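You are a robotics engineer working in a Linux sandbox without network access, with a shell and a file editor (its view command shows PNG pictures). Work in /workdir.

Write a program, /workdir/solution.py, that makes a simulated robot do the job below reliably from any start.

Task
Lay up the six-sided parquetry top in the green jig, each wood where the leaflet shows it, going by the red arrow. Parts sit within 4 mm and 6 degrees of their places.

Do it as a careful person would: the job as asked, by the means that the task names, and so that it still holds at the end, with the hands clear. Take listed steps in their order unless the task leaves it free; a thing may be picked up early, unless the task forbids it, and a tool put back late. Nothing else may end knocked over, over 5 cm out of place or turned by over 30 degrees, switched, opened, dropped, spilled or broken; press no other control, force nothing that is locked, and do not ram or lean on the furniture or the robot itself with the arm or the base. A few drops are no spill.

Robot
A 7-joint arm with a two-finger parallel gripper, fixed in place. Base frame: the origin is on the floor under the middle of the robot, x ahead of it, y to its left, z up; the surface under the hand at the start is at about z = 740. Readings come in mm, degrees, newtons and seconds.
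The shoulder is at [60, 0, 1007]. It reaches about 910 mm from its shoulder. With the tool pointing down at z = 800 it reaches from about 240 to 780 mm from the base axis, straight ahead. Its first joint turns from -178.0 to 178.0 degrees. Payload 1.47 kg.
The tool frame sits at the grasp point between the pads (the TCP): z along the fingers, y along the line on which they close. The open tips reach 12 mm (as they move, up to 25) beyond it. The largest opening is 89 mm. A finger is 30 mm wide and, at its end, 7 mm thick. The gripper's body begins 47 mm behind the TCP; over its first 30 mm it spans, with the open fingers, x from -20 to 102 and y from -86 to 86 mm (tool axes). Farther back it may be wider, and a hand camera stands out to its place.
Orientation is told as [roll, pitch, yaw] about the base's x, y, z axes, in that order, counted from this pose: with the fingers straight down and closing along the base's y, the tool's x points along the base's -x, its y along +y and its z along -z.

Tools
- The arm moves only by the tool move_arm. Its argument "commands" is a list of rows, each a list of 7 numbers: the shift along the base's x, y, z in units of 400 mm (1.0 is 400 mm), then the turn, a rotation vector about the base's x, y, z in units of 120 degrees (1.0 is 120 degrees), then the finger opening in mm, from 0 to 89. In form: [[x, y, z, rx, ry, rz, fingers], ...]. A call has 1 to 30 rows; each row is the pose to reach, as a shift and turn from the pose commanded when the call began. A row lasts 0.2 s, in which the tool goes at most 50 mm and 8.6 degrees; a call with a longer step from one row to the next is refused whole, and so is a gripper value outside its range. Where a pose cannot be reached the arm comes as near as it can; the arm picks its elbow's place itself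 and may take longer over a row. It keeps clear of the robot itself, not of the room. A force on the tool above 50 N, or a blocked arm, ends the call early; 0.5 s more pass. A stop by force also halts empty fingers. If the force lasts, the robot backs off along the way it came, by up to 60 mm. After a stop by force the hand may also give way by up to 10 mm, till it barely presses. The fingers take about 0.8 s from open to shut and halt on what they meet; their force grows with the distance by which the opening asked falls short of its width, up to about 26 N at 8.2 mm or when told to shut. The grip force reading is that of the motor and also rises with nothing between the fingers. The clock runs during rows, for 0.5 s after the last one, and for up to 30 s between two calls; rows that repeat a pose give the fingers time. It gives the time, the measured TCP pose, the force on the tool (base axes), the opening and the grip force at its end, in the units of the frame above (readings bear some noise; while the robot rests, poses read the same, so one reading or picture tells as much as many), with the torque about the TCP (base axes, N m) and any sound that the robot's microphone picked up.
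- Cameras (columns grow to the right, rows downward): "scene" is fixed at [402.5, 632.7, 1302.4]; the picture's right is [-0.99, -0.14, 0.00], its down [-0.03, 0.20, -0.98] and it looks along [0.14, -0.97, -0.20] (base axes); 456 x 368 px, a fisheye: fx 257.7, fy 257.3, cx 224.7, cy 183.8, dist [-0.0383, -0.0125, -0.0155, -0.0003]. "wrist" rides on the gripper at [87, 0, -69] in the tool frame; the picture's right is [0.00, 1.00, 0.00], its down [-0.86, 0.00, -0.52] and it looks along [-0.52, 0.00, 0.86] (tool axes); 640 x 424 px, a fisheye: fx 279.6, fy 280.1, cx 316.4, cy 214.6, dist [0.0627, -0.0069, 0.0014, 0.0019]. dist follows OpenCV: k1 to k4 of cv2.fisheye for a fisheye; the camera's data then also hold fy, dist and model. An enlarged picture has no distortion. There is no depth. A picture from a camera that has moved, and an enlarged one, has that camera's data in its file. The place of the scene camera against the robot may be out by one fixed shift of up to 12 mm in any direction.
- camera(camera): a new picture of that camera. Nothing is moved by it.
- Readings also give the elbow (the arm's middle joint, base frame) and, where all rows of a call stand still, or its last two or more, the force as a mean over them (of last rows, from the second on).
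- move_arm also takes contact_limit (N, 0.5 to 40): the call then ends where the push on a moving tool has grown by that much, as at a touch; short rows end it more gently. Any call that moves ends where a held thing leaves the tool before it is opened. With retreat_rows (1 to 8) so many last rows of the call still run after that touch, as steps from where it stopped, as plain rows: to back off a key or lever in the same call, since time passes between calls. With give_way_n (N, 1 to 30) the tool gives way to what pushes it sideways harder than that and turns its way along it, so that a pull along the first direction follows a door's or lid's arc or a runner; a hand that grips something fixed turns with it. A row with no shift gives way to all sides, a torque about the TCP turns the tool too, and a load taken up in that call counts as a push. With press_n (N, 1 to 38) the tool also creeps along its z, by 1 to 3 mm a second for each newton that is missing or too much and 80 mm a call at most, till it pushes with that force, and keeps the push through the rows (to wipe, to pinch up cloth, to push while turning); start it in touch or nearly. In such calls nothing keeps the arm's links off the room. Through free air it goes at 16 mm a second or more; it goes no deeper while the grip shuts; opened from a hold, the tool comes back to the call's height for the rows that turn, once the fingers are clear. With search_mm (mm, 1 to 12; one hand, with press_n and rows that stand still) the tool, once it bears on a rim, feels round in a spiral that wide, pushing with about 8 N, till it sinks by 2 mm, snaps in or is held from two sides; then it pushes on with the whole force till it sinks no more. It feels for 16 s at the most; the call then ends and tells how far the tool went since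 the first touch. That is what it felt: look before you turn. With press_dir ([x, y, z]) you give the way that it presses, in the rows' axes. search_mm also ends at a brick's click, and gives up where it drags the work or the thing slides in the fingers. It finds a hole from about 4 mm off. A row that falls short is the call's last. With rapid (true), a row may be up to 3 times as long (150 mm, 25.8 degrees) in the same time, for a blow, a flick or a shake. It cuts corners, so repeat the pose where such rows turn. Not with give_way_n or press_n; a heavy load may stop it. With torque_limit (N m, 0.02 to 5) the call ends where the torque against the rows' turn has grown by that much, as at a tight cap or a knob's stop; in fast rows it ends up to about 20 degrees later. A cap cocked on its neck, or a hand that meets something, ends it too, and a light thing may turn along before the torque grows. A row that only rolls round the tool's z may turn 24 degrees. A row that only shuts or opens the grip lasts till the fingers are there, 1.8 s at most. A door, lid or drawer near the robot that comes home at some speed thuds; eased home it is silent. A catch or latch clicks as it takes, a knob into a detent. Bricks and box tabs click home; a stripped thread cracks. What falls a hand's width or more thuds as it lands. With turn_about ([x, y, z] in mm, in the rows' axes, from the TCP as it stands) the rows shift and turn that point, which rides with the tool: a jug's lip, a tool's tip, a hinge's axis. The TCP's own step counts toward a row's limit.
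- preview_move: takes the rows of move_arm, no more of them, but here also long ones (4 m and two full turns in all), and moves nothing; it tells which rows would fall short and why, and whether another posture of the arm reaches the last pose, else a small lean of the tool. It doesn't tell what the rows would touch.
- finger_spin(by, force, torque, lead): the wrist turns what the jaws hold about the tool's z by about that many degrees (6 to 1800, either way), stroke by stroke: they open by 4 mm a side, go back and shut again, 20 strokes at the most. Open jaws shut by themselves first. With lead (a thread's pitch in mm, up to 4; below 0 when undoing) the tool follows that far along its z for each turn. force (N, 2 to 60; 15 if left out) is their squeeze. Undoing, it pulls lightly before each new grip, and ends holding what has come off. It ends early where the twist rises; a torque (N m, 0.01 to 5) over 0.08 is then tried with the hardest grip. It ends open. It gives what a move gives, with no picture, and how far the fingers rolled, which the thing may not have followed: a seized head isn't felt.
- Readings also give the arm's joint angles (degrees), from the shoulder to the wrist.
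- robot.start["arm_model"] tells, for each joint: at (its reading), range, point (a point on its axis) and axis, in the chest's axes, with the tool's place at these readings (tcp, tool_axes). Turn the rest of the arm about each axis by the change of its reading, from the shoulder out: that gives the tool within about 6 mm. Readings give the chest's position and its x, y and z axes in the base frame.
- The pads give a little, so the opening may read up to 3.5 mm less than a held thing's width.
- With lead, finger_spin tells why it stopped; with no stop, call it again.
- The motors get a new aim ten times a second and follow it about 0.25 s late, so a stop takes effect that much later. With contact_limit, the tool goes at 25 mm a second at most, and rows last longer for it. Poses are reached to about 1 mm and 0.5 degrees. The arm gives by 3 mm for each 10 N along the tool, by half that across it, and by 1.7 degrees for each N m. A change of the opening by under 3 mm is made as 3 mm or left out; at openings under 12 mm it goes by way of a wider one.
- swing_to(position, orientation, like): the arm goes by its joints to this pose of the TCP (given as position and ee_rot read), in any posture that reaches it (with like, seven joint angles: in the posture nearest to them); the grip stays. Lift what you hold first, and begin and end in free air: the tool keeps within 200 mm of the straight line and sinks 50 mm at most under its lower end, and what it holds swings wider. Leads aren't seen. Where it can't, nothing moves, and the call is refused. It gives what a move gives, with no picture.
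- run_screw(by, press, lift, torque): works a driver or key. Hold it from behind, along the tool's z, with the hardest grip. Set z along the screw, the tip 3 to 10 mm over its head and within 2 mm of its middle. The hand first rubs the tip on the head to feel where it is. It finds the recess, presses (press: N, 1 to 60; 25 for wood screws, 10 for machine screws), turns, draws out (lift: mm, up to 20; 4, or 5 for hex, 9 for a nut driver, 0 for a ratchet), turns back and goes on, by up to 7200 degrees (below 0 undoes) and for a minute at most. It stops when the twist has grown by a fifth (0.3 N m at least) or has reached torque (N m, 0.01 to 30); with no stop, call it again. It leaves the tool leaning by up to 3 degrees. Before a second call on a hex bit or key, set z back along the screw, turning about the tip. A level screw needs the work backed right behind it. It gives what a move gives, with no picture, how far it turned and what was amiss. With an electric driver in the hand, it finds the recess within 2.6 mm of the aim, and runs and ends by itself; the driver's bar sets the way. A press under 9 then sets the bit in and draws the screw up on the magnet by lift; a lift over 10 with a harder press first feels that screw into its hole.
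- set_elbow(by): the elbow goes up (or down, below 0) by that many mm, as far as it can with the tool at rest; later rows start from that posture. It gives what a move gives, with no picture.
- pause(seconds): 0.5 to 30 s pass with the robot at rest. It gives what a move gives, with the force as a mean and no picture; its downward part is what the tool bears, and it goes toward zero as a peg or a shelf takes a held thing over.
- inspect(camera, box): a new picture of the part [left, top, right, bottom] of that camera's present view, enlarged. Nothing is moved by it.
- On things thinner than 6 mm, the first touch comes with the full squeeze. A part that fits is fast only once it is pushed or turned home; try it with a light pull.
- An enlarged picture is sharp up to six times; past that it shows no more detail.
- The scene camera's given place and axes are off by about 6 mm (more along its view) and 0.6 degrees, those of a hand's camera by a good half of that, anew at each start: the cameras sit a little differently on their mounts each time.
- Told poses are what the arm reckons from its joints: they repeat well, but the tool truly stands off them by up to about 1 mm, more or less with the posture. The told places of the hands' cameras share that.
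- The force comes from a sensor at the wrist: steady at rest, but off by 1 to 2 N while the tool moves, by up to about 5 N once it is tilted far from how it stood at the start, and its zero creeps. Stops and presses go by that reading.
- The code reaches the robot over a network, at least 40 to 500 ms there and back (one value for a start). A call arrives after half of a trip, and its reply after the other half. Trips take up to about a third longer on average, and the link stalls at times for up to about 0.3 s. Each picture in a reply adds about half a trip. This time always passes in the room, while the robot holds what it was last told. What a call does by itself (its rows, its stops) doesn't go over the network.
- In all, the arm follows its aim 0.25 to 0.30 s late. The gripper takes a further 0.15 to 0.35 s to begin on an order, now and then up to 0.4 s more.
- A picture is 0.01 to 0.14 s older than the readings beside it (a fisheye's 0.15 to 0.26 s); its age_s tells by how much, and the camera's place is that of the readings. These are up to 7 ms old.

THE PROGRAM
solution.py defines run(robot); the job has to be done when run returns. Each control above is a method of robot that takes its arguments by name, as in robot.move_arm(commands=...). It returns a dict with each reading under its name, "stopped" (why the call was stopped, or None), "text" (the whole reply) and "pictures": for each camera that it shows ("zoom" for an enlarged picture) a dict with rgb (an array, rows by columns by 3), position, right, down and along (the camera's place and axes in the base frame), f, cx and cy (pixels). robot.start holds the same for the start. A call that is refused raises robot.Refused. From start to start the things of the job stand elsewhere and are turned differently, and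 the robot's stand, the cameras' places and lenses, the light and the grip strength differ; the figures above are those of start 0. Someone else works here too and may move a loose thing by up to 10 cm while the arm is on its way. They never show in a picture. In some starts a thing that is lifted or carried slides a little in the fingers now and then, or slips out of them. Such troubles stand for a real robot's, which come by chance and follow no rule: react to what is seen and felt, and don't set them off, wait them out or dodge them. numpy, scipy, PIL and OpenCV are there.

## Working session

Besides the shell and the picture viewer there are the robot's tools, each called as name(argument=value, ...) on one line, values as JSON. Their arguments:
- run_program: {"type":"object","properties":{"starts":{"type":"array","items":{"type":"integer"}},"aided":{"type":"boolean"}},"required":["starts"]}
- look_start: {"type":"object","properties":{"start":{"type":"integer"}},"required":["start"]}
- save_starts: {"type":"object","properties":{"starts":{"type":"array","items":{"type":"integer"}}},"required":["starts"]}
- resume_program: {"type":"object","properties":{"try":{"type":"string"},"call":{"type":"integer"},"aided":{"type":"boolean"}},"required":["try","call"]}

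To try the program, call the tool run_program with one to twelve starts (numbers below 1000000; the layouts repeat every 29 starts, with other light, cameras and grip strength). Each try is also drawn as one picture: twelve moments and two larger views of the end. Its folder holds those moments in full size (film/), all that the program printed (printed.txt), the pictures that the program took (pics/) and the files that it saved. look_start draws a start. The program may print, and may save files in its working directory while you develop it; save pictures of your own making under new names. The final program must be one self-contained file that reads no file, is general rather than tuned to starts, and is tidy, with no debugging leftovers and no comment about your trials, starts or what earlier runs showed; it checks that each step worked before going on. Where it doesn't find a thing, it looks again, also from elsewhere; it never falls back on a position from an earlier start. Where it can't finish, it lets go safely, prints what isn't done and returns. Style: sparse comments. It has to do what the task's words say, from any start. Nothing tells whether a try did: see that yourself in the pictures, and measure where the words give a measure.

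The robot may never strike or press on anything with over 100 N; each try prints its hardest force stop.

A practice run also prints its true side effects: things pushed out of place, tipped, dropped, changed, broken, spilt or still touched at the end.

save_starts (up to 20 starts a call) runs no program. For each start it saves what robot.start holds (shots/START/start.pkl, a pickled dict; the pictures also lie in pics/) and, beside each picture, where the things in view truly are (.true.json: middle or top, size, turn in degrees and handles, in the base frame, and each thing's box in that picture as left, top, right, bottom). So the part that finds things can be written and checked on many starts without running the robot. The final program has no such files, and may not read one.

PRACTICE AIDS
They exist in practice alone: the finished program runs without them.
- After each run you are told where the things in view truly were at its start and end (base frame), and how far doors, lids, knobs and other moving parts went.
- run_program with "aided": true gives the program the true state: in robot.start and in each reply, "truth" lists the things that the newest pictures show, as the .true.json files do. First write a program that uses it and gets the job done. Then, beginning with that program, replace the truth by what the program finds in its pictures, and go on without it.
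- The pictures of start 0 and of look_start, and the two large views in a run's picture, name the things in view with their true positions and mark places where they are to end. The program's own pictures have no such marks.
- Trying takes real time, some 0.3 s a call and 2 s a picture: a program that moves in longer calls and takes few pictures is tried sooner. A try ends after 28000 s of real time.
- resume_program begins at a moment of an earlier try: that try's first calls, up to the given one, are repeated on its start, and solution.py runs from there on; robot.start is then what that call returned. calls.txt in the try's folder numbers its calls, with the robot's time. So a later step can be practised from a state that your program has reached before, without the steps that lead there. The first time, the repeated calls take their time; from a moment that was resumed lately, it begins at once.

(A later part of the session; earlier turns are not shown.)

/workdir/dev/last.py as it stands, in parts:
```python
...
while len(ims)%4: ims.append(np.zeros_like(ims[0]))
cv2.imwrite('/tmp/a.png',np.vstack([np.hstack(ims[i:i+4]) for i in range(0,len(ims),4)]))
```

View /tmp/b.png

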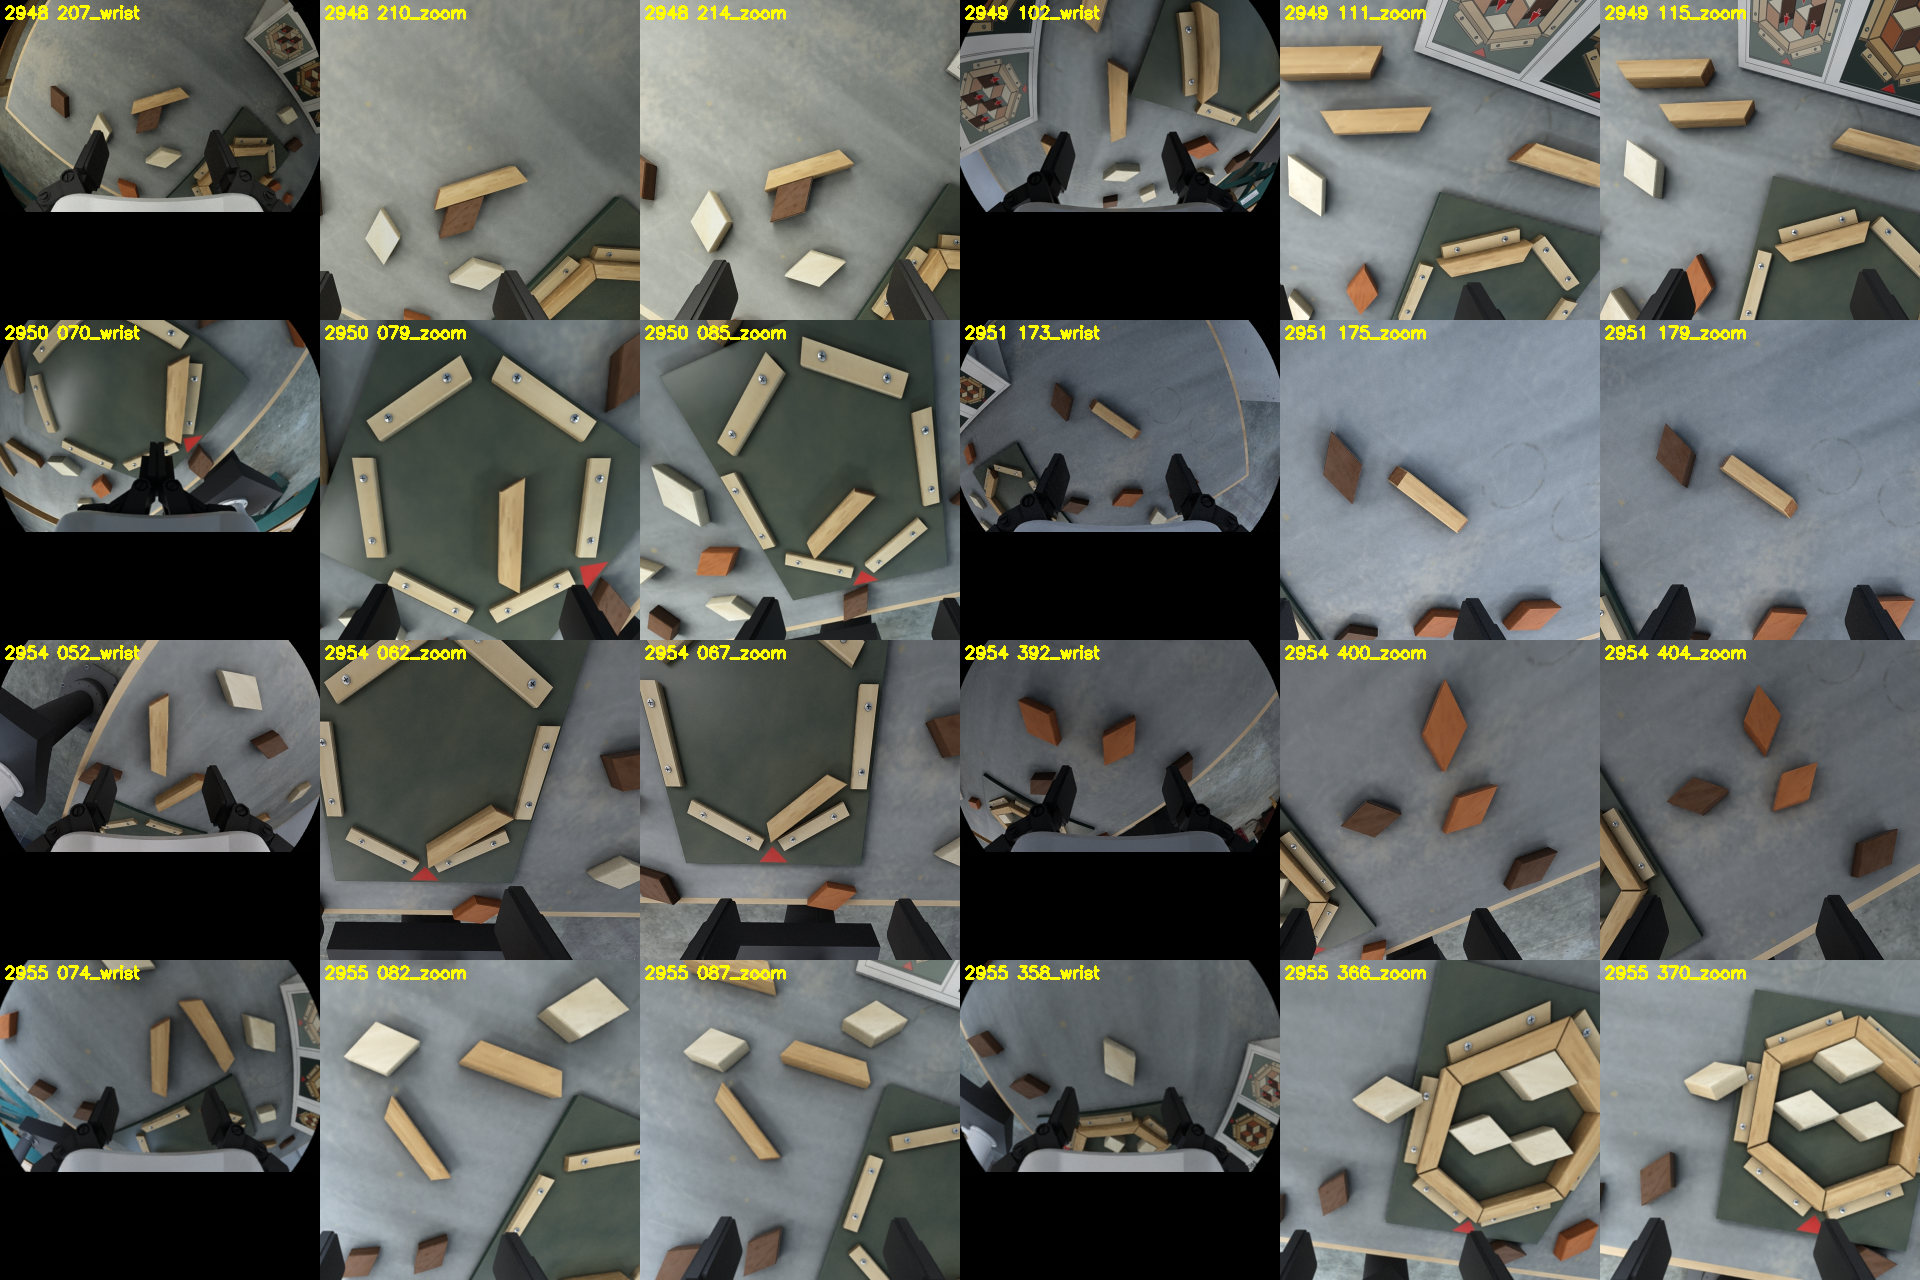

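View /tmp/c.png

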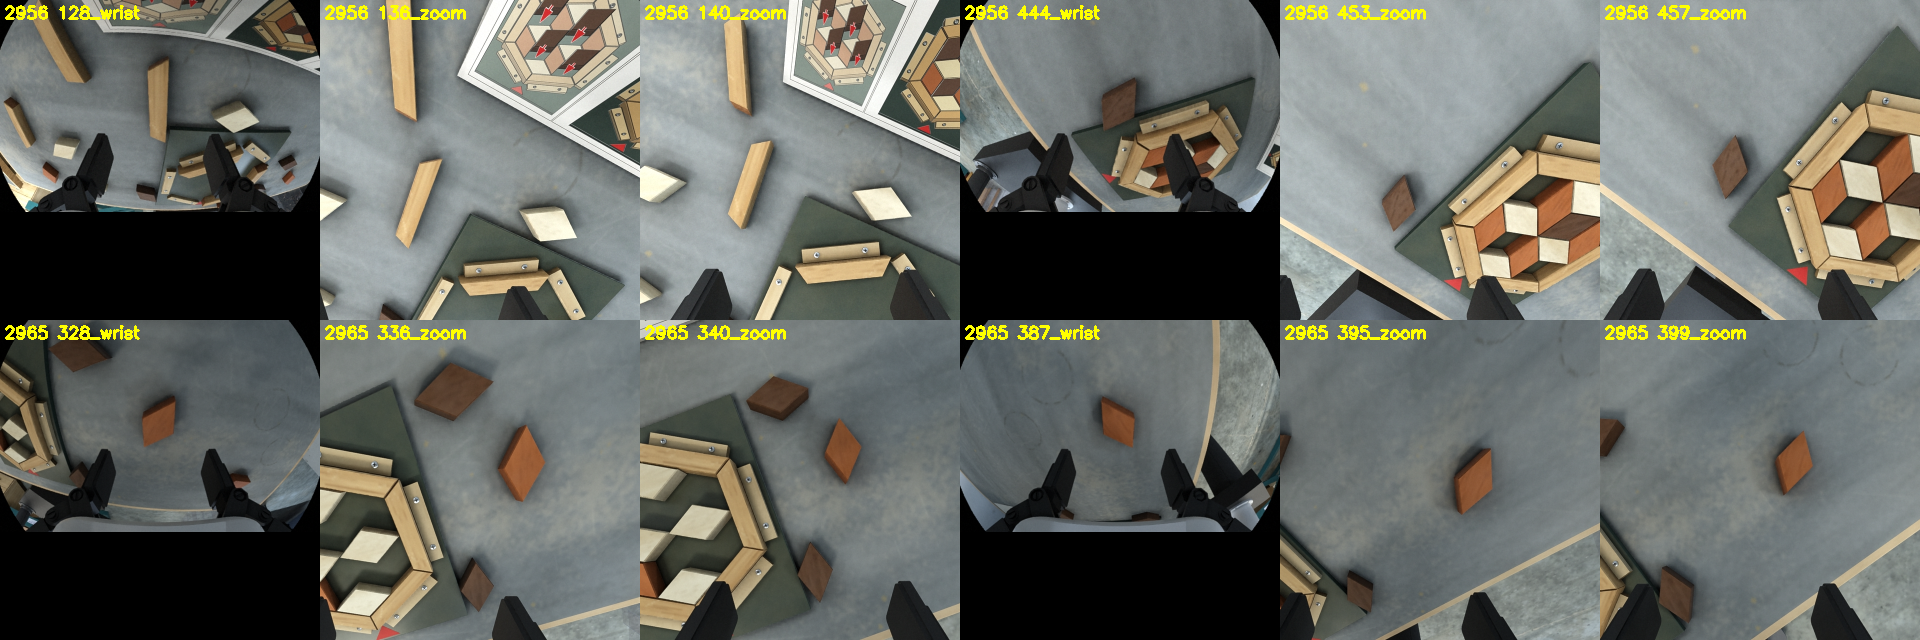

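```bash
cd /workdir && sed -n 146,216p runs/026_start2951/calls.txt | cut -c1-200; python3 - <<'E'
import cv2,numpy as np
d='/workdir/runs/026_start2951/pics/'
N=['148_wrist','158_wrist','173_wrist','177_zoom','194_wrist','196_wrist','204_zoom','205_wrist','216_zoom']
ims=[]
for n in N:
    im=cv2.imread(d+n+'.png'); s=min(640/im.shape[1],424/im.shape[0]); im=cv2.resize(im,None,fx=s,fy=s,interpolation=cv2.INTER_AREA)
    c=np.zeros((424,640,3),np.uint8); c[:im.shape[0],:im.shape[1]]=im
    cv2.putText(c,n,(4,18),0,0.6,(0,255,255),2); ims.append(c)
cv2.imwrite('/tmp/a.png',np.vstack([np.hstack(ims[i:i+3]) for i in range(0,9,3)]))
E
```

```text
146 276.8 s move_arm
147 277.1 s inspect
148 288.9 s move_arm
149 290.5 s move_arm
150 292.5 s move_arm
151 294.4 s move_arm
152 295.7 s move_arm
153 298.1 s move_arm
154 299.4 s move_arm
155 301.6 s move_arm
156 303.2 s move_arm
157 304.8 s move_arm
158 306.2 s move_arm
159 309.6 s move_arm
160 309.9 s camera
161 313.2 s move_arm
162 313.4 s camera
163 316.1 s move_arm
164 318.1 s move_arm
165 319.8 s move_arm
166 321.4 s move_arm
167 324.2 s move_arm
168 325.5 s move_arm
169 325.7 s inspect
170 327.1 s camera
171 328.8 s move_arm
172 332.0 s move_arm
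173 333.2 s move_arm
174 334.8 s move_arm
175 336.1 s move_arm
176 337.4 s move_arm
177 339.9 s move_arm
178 341.1 s move_arm
179 342.7 s move_arm
180 342.9 s inspect
181 348.2 s move_arm
182 348.5 s camera
183 352.3 s move_arm
184 354.2 s move_arm
185 360.1 s move_arm
186 361.0 s move_arm
187 362.5 s move_arm
188 364.3 s move_arm
189 364.6 s camera
190 368.6 s move_arm
191 368.8 s camera
192 371.3 s move_arm
193 373.3 s move_arm
194 375.1 s move_arm
195 376.5 s move_arm
196 380.1 s move_arm
197 381.3 s move_arm
198 381.5 s inspect
199 382.8 s camera
200 384.5 s move_arm
201 387.5 s move_arm
202 388.7 s move_arm
203 390.5 s move_arm
204 391.7 s move_arm
205 393.1 s move_arm
206 395.6 s move_arm
207 396.9 s move_arm
208 398.5 s move_arm
209 398.8 s inspect
210 402.5 s move_arm
211 402.8 s camera
212 405.6 s move_arm
213 407.6 s move_arm
214 409.8 s move_arm
215 411.1 s move_arm
216 414.4 s move_arm
```

View /tmp/a.png

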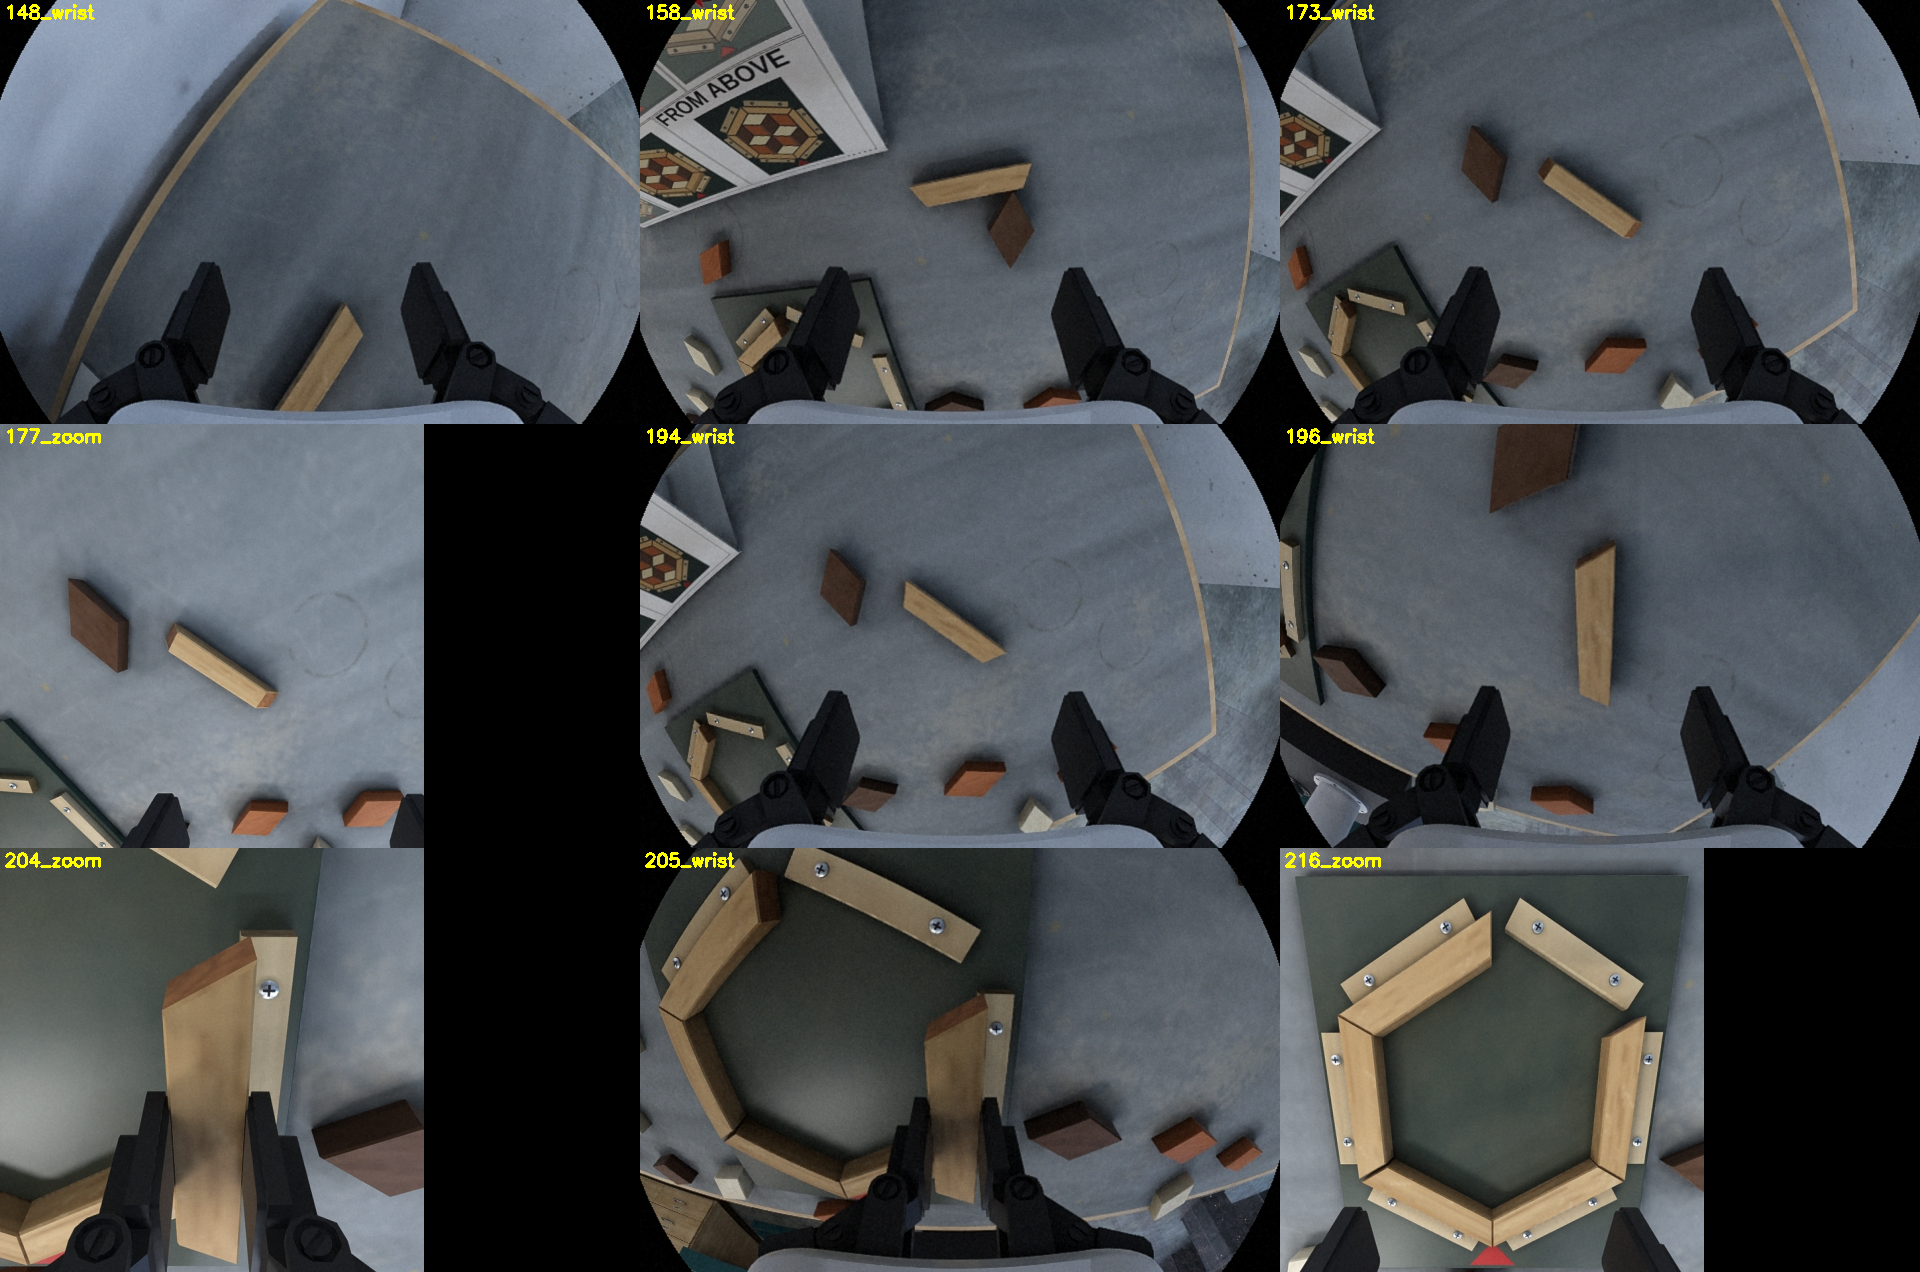

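```bash
cd /workdir && wc -l src/* && cat src/80_job*
```

```text
  125 src/00_head.py
   90 src/10_view.py
  105 src/15_edges.py
   80 src/20_jig.py
  262 src/30_parts.py
   94 src/35_strays.py
   79 src/40_leaflet.py
  167 src/50_arm.py
  333 src/60_bench.py
  229 src/70_plan.py
  291 src/80_job.py
 1855 total
# ---------------------------------------------------------------- the job

class Job:
    def __init__(self, robot):
        self.arm = Arm(robot)
        self.bench = Bench(self.arm)
        self.planner = Planner(self.arm, self.bench)
        self.setbacks = (Trouble, robot.Refused)
        self.move = self.held = None
        self.pressed, self.attempts, self.pushes = set(), Counter(), 0

    def prepare(self):
        bench = self.bench
        bench.find_jig()
        if not (bench.measure_jig() or bench.measure_jig()):
            raise Trouble("the jig could not be measured")
        bench.read_leaflet()
        for round_number in range(3):
            bench.survey(round_number)
            if not bench.missing():
                return

    def undone(self):
        bench = self.bench
        done = self.pressed.intersection(bench.laid).difference(bench.askew())
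        return [slot for slot in bench.slots if slot not in done]

    def lay_up(self):
        """Works till all parts are laid true and pressed home, or till many steps have led no further."""
        fewest, patience = math.inf, 0
        while self.undone():
            if len(self.undone()) < fewest:
                fewest, patience = len(self.undone()), 48
            if patience <= 0:
                raise Trouble("nothing leads any further")
            if patience > 32:
                self.bench.recall_face()
            try:
                self.step()
                patience -= 1
            except self.setbacks as trouble:
                dbg("TROUBLE", trouble)
                patience -= 4
                with contextlib.suppress(*self.setbacks):
                    self.recover()
            self.pressed &= set(self.bench.laid)

    def step(self):
        self.move, self.bench.handled, self.arm.last_hold = None, None, self.arm.pose
        if self.arm.wound:
            dbg("WOUND")
            self.bench.unwind()
        unproven = [slot for slot in self.bench.laid if slot not in self.pressed]
        if unproven and not self.bench.strays():
            self.press_home(unproven[0])
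            return
        move = self.move = self.choose()
        self.arm.last_hold = move.start
        dbg("MOVE", move.part.kind, ("lay" if move.slot else "shift") if move.across else "tidy" if move.slot else "rake", round(move.cost), six(move.part.pose), "r", round(self.arm.radius(move.part.pose)), "lean", slant(move.start), "open", move.opening)
        if move.across:
            self.pick_up(move)
            (self.lay if move.slot else self.set_down)(move)
        else:
            (self.tidy if move.slot else self.rake)(move)

    def plan(self):
        bench, planner = self.bench, self.planner
        kind = next((slot.kind for slot in bench.open_slots()), "part")
        slots = [slot for slot in bench.open_slots() if slot.kind == kind]
        parts = [part for part in bench.loose if part.kind == kind and bench.lies_flat(part)]
        askew = [bench.laid[slot] for slot in bench.askew() if self.attempts[slot] < 2]
        move = (planner.shift(bench.strays()) or planner.rake(bench.strays())
                or planner.tidy(1.4 + 0.1 * self.pushes) or planner.shift(askew)
                or planner.lay(parts, slots) or planner.shift(parts) or planner.rake(parts))
        if move is None:
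            raise Trouble(f"no {kind} can be got at")
        return move

    def choose(self):
        """Goes over the next part and returns the move that a fresh look at it bears out."""
        arm, bench = self.arm, self.bench
        move = self.plan()
        for _ in range(8):
            above = raised(move.start, ABOVE)
            on_table = bench.lies_flat(move.part)
            opening = 80 if on_table and bench.clearance(above, 80) > 3 else move.opening
            if not bench.travel(above, opening=opening, rest=1):
                self.planner.failures.append(move.start)
                bench.unwind()
            elif not on_table:
                return move
            else:
                bench.update(arm.look(), move.part.pose[:3, 3], 130)
                if bench.missing():
                    dbg("GONE", dict(bench.missing()))
                    self.planner.failures.append(move.start)
                    bench.look_round(move.part.pose[:3, 3])
            move = self.plan()
            if arm.off(raised(move.start, ABOVE)) < 20:
                return move
        raise Trouble("the parts are not where they seem to be")

    def reach_down(self, move):
        arm = self.arm
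        arm.move(frame(28 * move.up) @ move.start, step=15, opening=move.opening, rest=1)
        arm.move(move.start, step=5, contact_limit=4)
        if arm.off(move.start) > 3:
            raise Trouble("the fingers met something on the way down")

    def push(self, move, step, back_off):
        arm = self.arm
        self.reach_down(move)
        arm.move(move.end, step=step, contact_limit=9)
        dbg("pushed", (arm.pose - move.end)[:3, 3] @ move.end[:3, 1] * np.sign((move.start - move.end)[:3, 3] @ move.end[:3, 1]), distance(move.start, move.end))
        arm.move(between(arm.aim, move.start, back_off / max(distance(arm.aim, move.start), back_off)))
        arm.rise(ABOVE)

    def rake(self, move):
        self.bench.take(move.part)
        self.push(move, step=7, back_off=6)
        self.bench.look_round(self.arm.pose[:3, 3])

    def tidy(self, move):
        self.pushes += 1
        error = self.bench.sight_jig(self.arm.look()) @ inverse(self.bench.jig)
        self.push(move._replace(start=error @ move.start, end=error @ move.end), step=1, back_off=2)
        self.check_jig()

    def check_jig(self):
        self.bench.check_jig()
        if self.bench.missing():
            raise Trouble("a laid part is out of its place")

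    def pick_up(self, move):
        arm = self.arm
        self.reach_down(move)
        arm.grip(0)
        if abs(arm.width - move.across) > 3:
            arm.grip(move.opening)
            raise Trouble("the grip missed")
        self.bench.take(move.part)
        self.bench.balked.clear()
        self.held = inverse(move.start) @ move.part.pose
        lift = max(self.bench.jig[2, 3] + HOVER + 4 - move.part.bottom(), 16)
        self.carry(arm.move(frame(8 * move.up) @ arm.aim, raised(arm.aim, lift), step=20))

    def carry(self, arrived=True):
        self.bench.handled = self.move.part.at(self.arm.pose @ self.held)
        if not self.arm.holds:
            raise Trouble("a part slipped out of the fingers")
        if not arrived:
            raise Trouble("the arm was stopped on its way")

    def put_down(self, move):
        arm, bench = self.arm, self.bench
        self.carry(bench.travel(raised(move.end, HOVER + BOARD_THICK + 4), step=30))
        self.carry(arm.move(raised(move.end, 26), step=20))
        arm.move(raised(move.end, -1.5), step=4, contact_limit=3)
        self.carry(arm.reply["stopped"] or arm.off(move.end) < 6)
        arm.grip(move.across + RELEASE)
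        # Drawn back level, the upper finger tips a leaning part over.
        arm.move(frame((*-24 * arm.aim[:2, 2], 4)) @ arm.aim, step=6)
        arm.rise(ABOVE)

    def set_down(self, move):
        self.put_down(move)
        self.bench.look_round((move.end @ self.held)[:3, 3])
        if self.bench.on_board(move.part.pose[:3, 3], 40):
            self.check_jig()

    def measure_hold(self, part):
        """Looks where the part truly sits in the fingers."""
        arm = self.arm
        expected = part.at(arm.pose @ self.held)
        view = arm.look(apply(expected.pose, part.shape.ring(12, 0)))
        keep("held", P=expected.pose, kind=part.kind)
        part = fit_held(view, expected)
        dbg("held", six(inverse(arm.pose) @ part.pose @ inverse(expected.pose) @ arm.pose), part.merit)
        if part.merit < 0.62:
            raise Trouble("a part sits badly in the fingers")
        self.held = inverse(arm.pose) @ part.pose
        return part

    def lay(self, move):
        arm, bench = self.arm, self.bench
        seat = inverse(bench.jig) @ move.end @ self.held
        self.pushes = 0
        self.attempts[move.slot] += 1
        self.carry(bench.travel(raised(move.end, HOVER + 8), step=30))
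        if not (self.insert(move, seat) or self.insert(move, seat)):
            raise Trouble(f"a {move.part.kind} did not go in")
        if move.part.shape is STRIP:
            arm.move(frame(-1.2 * (bench.jig @ seat)[:3, 1]) @ arm.aim, step=0.6, contact_limit=3)
        if (arm.pose @ self.held)[2, 3] > bench.jig[2, 3] + THICK / 2 + 4:
            # Barely opened, the pads guide the part down.
            arm.grip(move.across + 1.2)
        arm.grip(move.across + RELEASE)
        arm.rise(bench.jig[2, 3] + THICK + 45 - arm.pose[2, 3])
        bench.laid[move.slot] = move.part.at(bench.jig @ seat)
        self.press_home(move.slot)

    def insert(self, move, seat):
        """Lowers the held part into its seat as far as the fingers have room; True if it went in."""
        arm, bench = self.arm, self.bench
        self.carry(arm.move(raised(bench.jig @ seat @ inverse(self.held), HOVER), step=10, rest=1))
        part = self.measure_hold(move.part)
        jig = bench.sight_jig(arm.look(), [part])
        end = jig @ seat @ inverse(self.held)
        height = self.planner.release_height(bench.jig @ seat @ inverse(self.held), move.across)
        if height > 16:
            raise Trouble("the part sits too low in the fingers")
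        self.carry(arm.move(raised(end, THICK + 8), raised(end, THICK + 2), step=4))
        dbg("err", (arm.pose @ self.held - end @ self.held)[:2, 3], turn_between(end, arm.pose), "jig", (jig - bench.jig)[:2, 3], "low", height)
        arm.move(raised(end, THICK), raised(end, height), step=2, contact_limit=10)
        self.carry()
        dbg("in", (arm.pose @ self.held - end @ self.held)[:3, 3], turn_between(end, arm.pose), arm.force)
        return arm.pose[2, 3] - end[2, 3] < height + 2.5

    def press_home(self, slot):
        arm, bench = self.arm, self.bench
        part = bench.laid[slot]
        flush = hand(part.pose[:3, 3] + (THICK / 2 + tip_reach(0)) * UP, yaw_and_lean(arm.pose)[0])
        if distance(arm.pose, flush) > 25:
            bench.travel(raised(flush, ABOVE), opening=0)
        arm.move(raised(flush, 18), opening=0, rest=2)
        arm.move(raised(flush, -7), step=3, contact_limit=4)
        dbg("seat", arm.pose[2, 3] - flush[2, 3])
        if arm.pose[2, 3] > flush[2, 3] + 1:
            arm.move(raised(flush, -6), step=2, contact_limit=16)
            dbg("seat2", arm.pose[2, 3] - flush[2, 3])
        proud = arm.pose[2, 3] - flush[2, 3]
        arm.rise(40)
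        if not -4 < proud < 1.5:
            del bench.laid[slot]
            bench.balked.add(slot)
            raise Trouble(f"a {part.kind} did not seat")
        self.pressed.add(slot)
        self.check_jig()

    def recover(self):
        """Empties the hand and finds out where things have got to."""
        arm, bench, move = self.arm, self.bench, self.move
        bench.unfound = Counter()
        if move:
            self.planner.failures.append(move.start)
            bench.loose = [part for part in bench.loose if part is not move.part]
        elif bench.strays():
            # A stray that offers no move may have been seen wrongly.
            arm.last_hold, bench.loose = bench.strays()[0].pose, list(filter(bench.lies_flat, bench.loose))
            bench.check_jig()
        if not (arm.holds and bench.handled and self.put_aside()):
            self.let_go()
            here, before = arm.pose, arm.last_hold
            for share in np.linspace(0, 1, round(distance(here, before) / 160) + 1):
                if bench.missing():
                    bench.seek_strays(between(here, before, share)[:3, 3])
        bench.look_round(arm.last_hold[:3, 3])
        bench.check_jig()
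        if bench.missing():
            bench.seek_strays(bench.jig[:3, 3])

    def put_aside(self):
        """Puts what the hand holds on a free spot of the table; True if that was done."""
        with contextlib.suppress(*self.setbacks):
            self.carry(self.arm.rise(20))
            aside = self.planner.with_spot(self.move._replace(part=self.bench.handled, start=self.arm.pose))
            if aside:
                self.put_down(aside)
                return True
        return False

    def let_go(self):
        """Sets down what the hand still holds, and lifts the hand clear."""
        arm = self.arm
        if arm.holds:
            arm.move(raised(arm.aim, self.bench.table[2, 3] + 28 - arm.aim[2, 3]), step=5, contact_limit=3)
            arm.grip(min(arm.width + 8, 89))
        arm.rise(np.clip(TABLE_Z + 150 - arm.pose[2, 3], 0, ABOVE))


def run(robot):
    job = Job(robot)
    try:
        job.prepare()
        job.lay_up()
    except Exception as trouble:
        with contextlib.suppress(*job.setbacks):
            job.let_go()
        left = Counter(slot.kind for slot in job.undone())
        undone = ", ".join(f"{count} {kind}" for kind, count in left.items()) or "all parts"
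        print(f"Stopped because {trouble}. Not laid: {undone}.")
```

```bash
cd /workdir && cat src/7*
```

```text
# ---------------------------------------------------------------- planning

ABOVE = 60.0
HOVER = 34.0
RAKE = 18.0
RELEASE = 4.3
FINGER = 7.3
UP = np.array([0.0, 0.0, 1.0])

# The hand comes down against `up` to `start`, grips `across` (or only pushes, if None) and goes to `end`.
Move = namedtuple("Move", "cost part start up across opening end slot", defaults=(None, None, None))


def pinches(part, pitches, offsets, rises):
    """Ways to take a part by two parallel faces, the easiest first."""
    moves = []
    for (normal, across), side in itertools.product(part.shape.grips, (1, -1)):
        closing = side * part.pose[:3, :3] @ normal
        roll = math.degrees(math.asin(np.clip(closing[2], -1, 1)))
        if abs(roll) > 46:
            continue
        base = level(part.pose[:3, 3], heading(closing) - 90) @ frame(turn=(roll, 0, 0))
        to_tool = frame((0, 0, tip_reach(across))) @ FLIP
        moves += [Move(abs(roll) + abs(pitch) + abs(offset) + 2 * rise, part,
                       base @ frame((offset, 0, rise), (0, pitch, 0)) @ to_tool, base[:3, 2], across)
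                  for pitch, offset, rise in itertools.product(pitches, offsets, rises)]
    return sorted(moves, key=lambda move: move.cost)


def pad_area(move):
    """How much (mm²) of the worse placed pad lies on the part."""
    to_part = inverse(move.part.pose) @ move.start
    pads = [[(x, side * (move.across / 2 - 0.3), tip_reach(move.across) - back)
             for x in range(-14, 15, 4) for back in range(1, 25, 2)] for side in (-1, 1)]
    return 8 * (move.part.shape.solid.above(apply(to_part, pads)).max(-1) < 0).sum(1).min()


def release_pose(move):
    """A cost, and the tool's pose from a spot of the table at which the held part lies flat or will fall flat.

    A strip that lies face down is first rolled onto its side.
    """
    part, spheres, options = move.part, hand_spheres(move.across + RELEASE), []
    top = part.pose[:3, 2 if part.pose[2, 2] > -0.7 else 1]
    axis, lean = np.cross(top, UP), from_upright(top)
    for tilt in np.arange(0, min(lean, 35) + 1, 5):
        turn = frame(turn=axis / (np.linalg.norm(axis) + 1e-9) * (lean - tilt)) @ frame(-part.pose[:3, 3])
        bottom = part.at(turn @ part.pose).bottom()
        lowest = min(bottom, (apply(turn @ move.start, spheres[:, :3])[:, 2] - spheres[:, 3]).min())
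        options.append((tilt + 10 * (bottom - lowest), raised(turn @ move.start, -lowest)))
    return min(options, key=lambda option: option[0])


def behind(part, way, pose):
    """The pose, moved so that the finger tips stand just behind the part."""
    tips = hand_spheres(RAKE)
    tips = tips[tips[:, 3] == 0, :3]
    pose = raised(pose, part.bottom() + 5 + slant(pose) / 7 - apply(pose, tips)[:, 2].min())
    while part.outside(apply(pose, tips)).min() < 3:
        pose[:3, 3] -= way
    return pose


def cheapest(moves):
    return min(moves, key=lambda move: move.cost, default=None)


class Planner:
    """Chooses what to do with which part."""

    def __init__(self, arm, bench):
        self.arm, self.bench = arm, bench
        self.failures = []

    def effort(self, move):
        """The move with the costs of getting there, of a strained wrist and of having failed before."""
        arm = self.arm
        away = arm.off(raised(move.start, ABOVE))
        strain = max(abs(arm.wrist(move.start)), abs(arm.wrist(move.end)), 80) - 80
        failed = sum(apart(move.start, pose) < 12 for pose in self.failures)
        extra = min(away / 4, 10) + strain / 5 + arm.radius(move.start) / 40 + 15 * failed
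        return move._replace(cost=move.cost + extra)

    def open_to(self, pose, width, parts, room):
        return (self.arm.reaches(pose) and self.arm.reaches(raised(pose, ABOVE))
                and self.bench.clearance(pose, width) > 1 and self.bench.room(pose, width, parts) > room)

    def with_opening(self, move):
        """The move with the widest useful opening that fits among the other things, or None."""
        if not self.arm.reaches(move.start) or pad_area(move) < 90:
            return None
        others = self.bench.others(move.part)
        way_in = [frame(back * move.up) @ move.start for back in (0, 12)]
        for spare in (14, 9, 5):
            if all(self.open_to(pose, move.across + spare, others, 1.8) for pose in way_in):
                return move._replace(opening=move.across + spare, cost=move.cost + 2 * (14 - spare))
        return None

    def release_height(self, end, across):
        """How far above its seat a part must be let go, so that the fingers stay off its neighbours."""
        others = list(self.bench.laid.values())
        return next((height for height in np.arange(0.5, THICK, 0.5)
                     if self.bench.room(raised(end, height), across + RELEASE, others) > 1.2), THICK)

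    def lay(self, parts, slots):
        """Straight from where it lies into a slot."""
        def hemmed_in(move):
            return self.bench.room(move.end, move.across + RELEASE, self.bench.laid.values()) < 1.2

        moves = []
        for part in parts:
            grasps = filter(None, map(self.with_opening, pinches(part, [0], (0, -6, 6, -12, 12), [0])))
            for move, slot, turn in itertools.product(grasps, slots, part.shape.turns):
                end = self.bench.jig @ slot.pose @ level((0, 0, 0), turn) @ inverse(part.pose) @ move.start
                if self.arm.reaches(end):
                    moves.append(self.effort(move._replace(end=end, slot=slot)))
        return cheapest(move._replace(cost=move.cost + 6 * hemmed_in(move))
                        for move in sorted(moves, key=lambda move: move.cost)[:60]
                        if self.bench.clearance(move.end, move.opening) > 3)

    def tidy(self, tolerance):
        """A push with the back of a finger on the side of a laid part that stands out farthest, or None."""
        sides = []
        for slot, part in self.bench.laid.items():
            seat = self.bench.seat(slot, part)
            ring = apply(inverse(seat) @ part.pose, part.shape.ring(0, 0))[:, :2] - part.shape.outline
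            for side, normal in enumerate(part.shape.normals):
                ends = ring[[side, (side + 1) % 4]] @ normal
                if ends.max() > tolerance:
                    sides.append((ends, side, slot))
        pushes = (self.push(*entry) for entry in sorted(sides, key=lambda entry: -entry[0].max()))
        return next(filter(None, pushes), None)

    def push(self, ends, side, slot):
        bench, part = self.bench, self.bench.laid[slot]
        seat = bench.seat(slot, part)
        first, second = apply(seat, part.shape.ring(0, 2)[[side, (side + 1) % 4]])
        length, outward = np.linalg.norm(second - first), heading(second - first) - 90
        slope = (ends[1] - ends[0]) / length
        best_offset = np.clip((ends[1] - ends[0]) / ends.max(), -1, 1) * max(length / 2 - 15, 0)
        moved = (part.pose - seat)[:3, 3]
        options = sorted(itertools.product(np.linspace(-0.3, 0.3, 11) * length, (-30, 0, 30)),
                         key=lambda option: abs(option[0] - best_offset) - 3 * moved @ unit(outward + option[1]))
        for room, (offset, skew) in itertools.product((2.2, 1.4), options):
            place = ((first + second) / 2 + offset * unit(outward + 90) + FINGER * unit(outward) + tip_reach(0) * UP)
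            back = (ends.mean() + slope * offset + 15 * abs(slope) + 2.5) / unit(skew)[0] * unit(outward + skew)
            moves = [Move(0, part, hand(place + back, yaw), UP, None, 0, hand(place, yaw), slot)
                     for yaw in (outward - 90, outward + 90)]
            move = cheapest(map(self.effort, moves))
            if self.open_to(move.start, 0, bench.others(), room) and bench.room(move.end, 0, bench.others(part)) > -0.3:
                return move
        return None

    def shift(self, parts):
        """To a free spot within easy reach, where it lies flat."""
        moves = []
        for part in parts:
            ways = pinches(part, range(-50, 51, 10), (0, -8, 8, -16, 16, -26, 26, -36, 36), (0, 3, 6, 10, 16))
            count = 6 + round(from_upright(part.pose[:, 2]))
            grasps = itertools.islice(filter(None, map(self.with_opening, ways)), count)
            grasps = [move._replace(cost=move.cost + release_pose(move)[0]) for move in grasps]
            grasps = sorted(grasps, key=lambda move: move.cost)[:6]
            moves += [self.effort(move) for move in map(self.with_spot, grasps) if move]
        return cheapest(moves)

    def with_spot(self, move):
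        """The move with an end at which the part can be let go on the table, or None."""
        def space(end):
            rim = apply(end @ inverse(move.start) @ part.pose, part.shape.sharp.points[::3])
            rim[:, 2] = bench.table[2, 3] + 4
            return min(bench.gaps(rim, others).min(), math.inf if bench.on_table(rim, 10).all() else 8)

        arm, bench, part = self.arm, self.bench, move.part
        others = bench.others(part)
        spots = grid(*[np.arange(-640, 641, 20.0)] * 2).reshape(-1, 3)
        spots = spots[abs(np.linalg.norm(spots, axis=1) - 480) < 150] + (*arm.shoulder[:2], bench.table[2, 3] + 4)
        spots = spots[bench.on_table(spots)]
        crowding = np.maximum(part.shape.outline.max() + 25 - bench.gaps(spots, others), 0)
        spots = spots[np.argsort(np.linalg.norm(spots - part.pose[:3, 3], axis=1) + 30 * crowding)]
        _, tool = release_pose(move)
        ends = [level((*spot[:2], bench.table[2, 3]), turn) @ tool
                for spot in spots[:240:3] for turn in sorted(range(-180, 180, 20), key=abs)]
        ends = [end for end in ends if arm.reaches(end) and (part.shape is LOZENGE or abs(arm.wrist(end)) > 30)]
        for least, end in itertools.product((12, 4, -math.inf), sorted(ends, key=arm.twists)):
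            if (space(end) > least and self.open_to(raised(end, 2), move.across + RELEASE, others, 1.5)
                    and all(map(arm.reaches, arm.line(raised(move.start, 45), raised(end, 45), 30)))):
                return move._replace(end=end, slot=None)
        return None

    def rake(self, parts):
        """Pushed along, where it is too far, too near or too hemmed in to be gripped."""
        moves = []
        for part, turn in itertools.product(parts, range(0, 360, 15)):
            way = unit(self.arm.bearing(part.pose) + turn)
            cost, length = self.rake_length(part, way)
            if length:
                moves += itertools.islice(self.rakes(part, way, cost, length), 2)
        return cheapest(map(self.effort, moves))

    def rakes(self, part, way, cost, length):
        offsets = (0, -12, 12, -28, 28, -40, 40) if part.shape is STRIP else (0, -10, 10)
        for offset, tilt, yaw in itertools.product(offsets, (0, 20, -20, 32, 44, 54), (0, 180)):
            start = hand((0, 0, 0), heading(way) + yaw, tilt)
            start[:3, 3] = apply(part.pose, (offset, 0, 0)) - tip_reach(RAKE) * start[:3, 2]
            if not self.arm.reaches(start):
                continue
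            start = behind(part, way, start)
            # Pushed near its end, a strip only swings round.
            end = frame((length + 5 if abs(offset) < 15 else min(length, 70)) * way) @ start
            if (self.open_to(start, RAKE, self.bench.others(), 2)
                    and all(self.open_to(between(start, end, share), RAKE, [], 2) for share in (0.3, 0.6, 1))):
                yield Move(cost + abs(tilt) / 3 + abs(offset), part, start, UP, None, RAKE, end)

    def rake_length(self, part, way):
        bench, options = self.bench, [(math.inf, 0)]
        others, struck = bench.others(part), 0
        for length in range(10, 190, 10):
            moved = frame(length * way) @ part.pose
            rim = apply(moved, part.shape.solid.points) * (1, 1, 0) + (0, 0, part.bottom() + 4)
            if bench.gaps(rim, []).min() < min(length / 10 - 2, 8) or not bench.on_table(moved[:3, 3]):
                break
            gap = bench.gaps(rim, others).min()
            struck += gap < 0
            strain = max(abs(self.arm.radius(moved) - 480) - 210, 0)
            if length >= 40:
                options.append((length / 10 + 5 * struck + np.clip(16 - gap, 0, 16) + strain, length))
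        return min(options)
```

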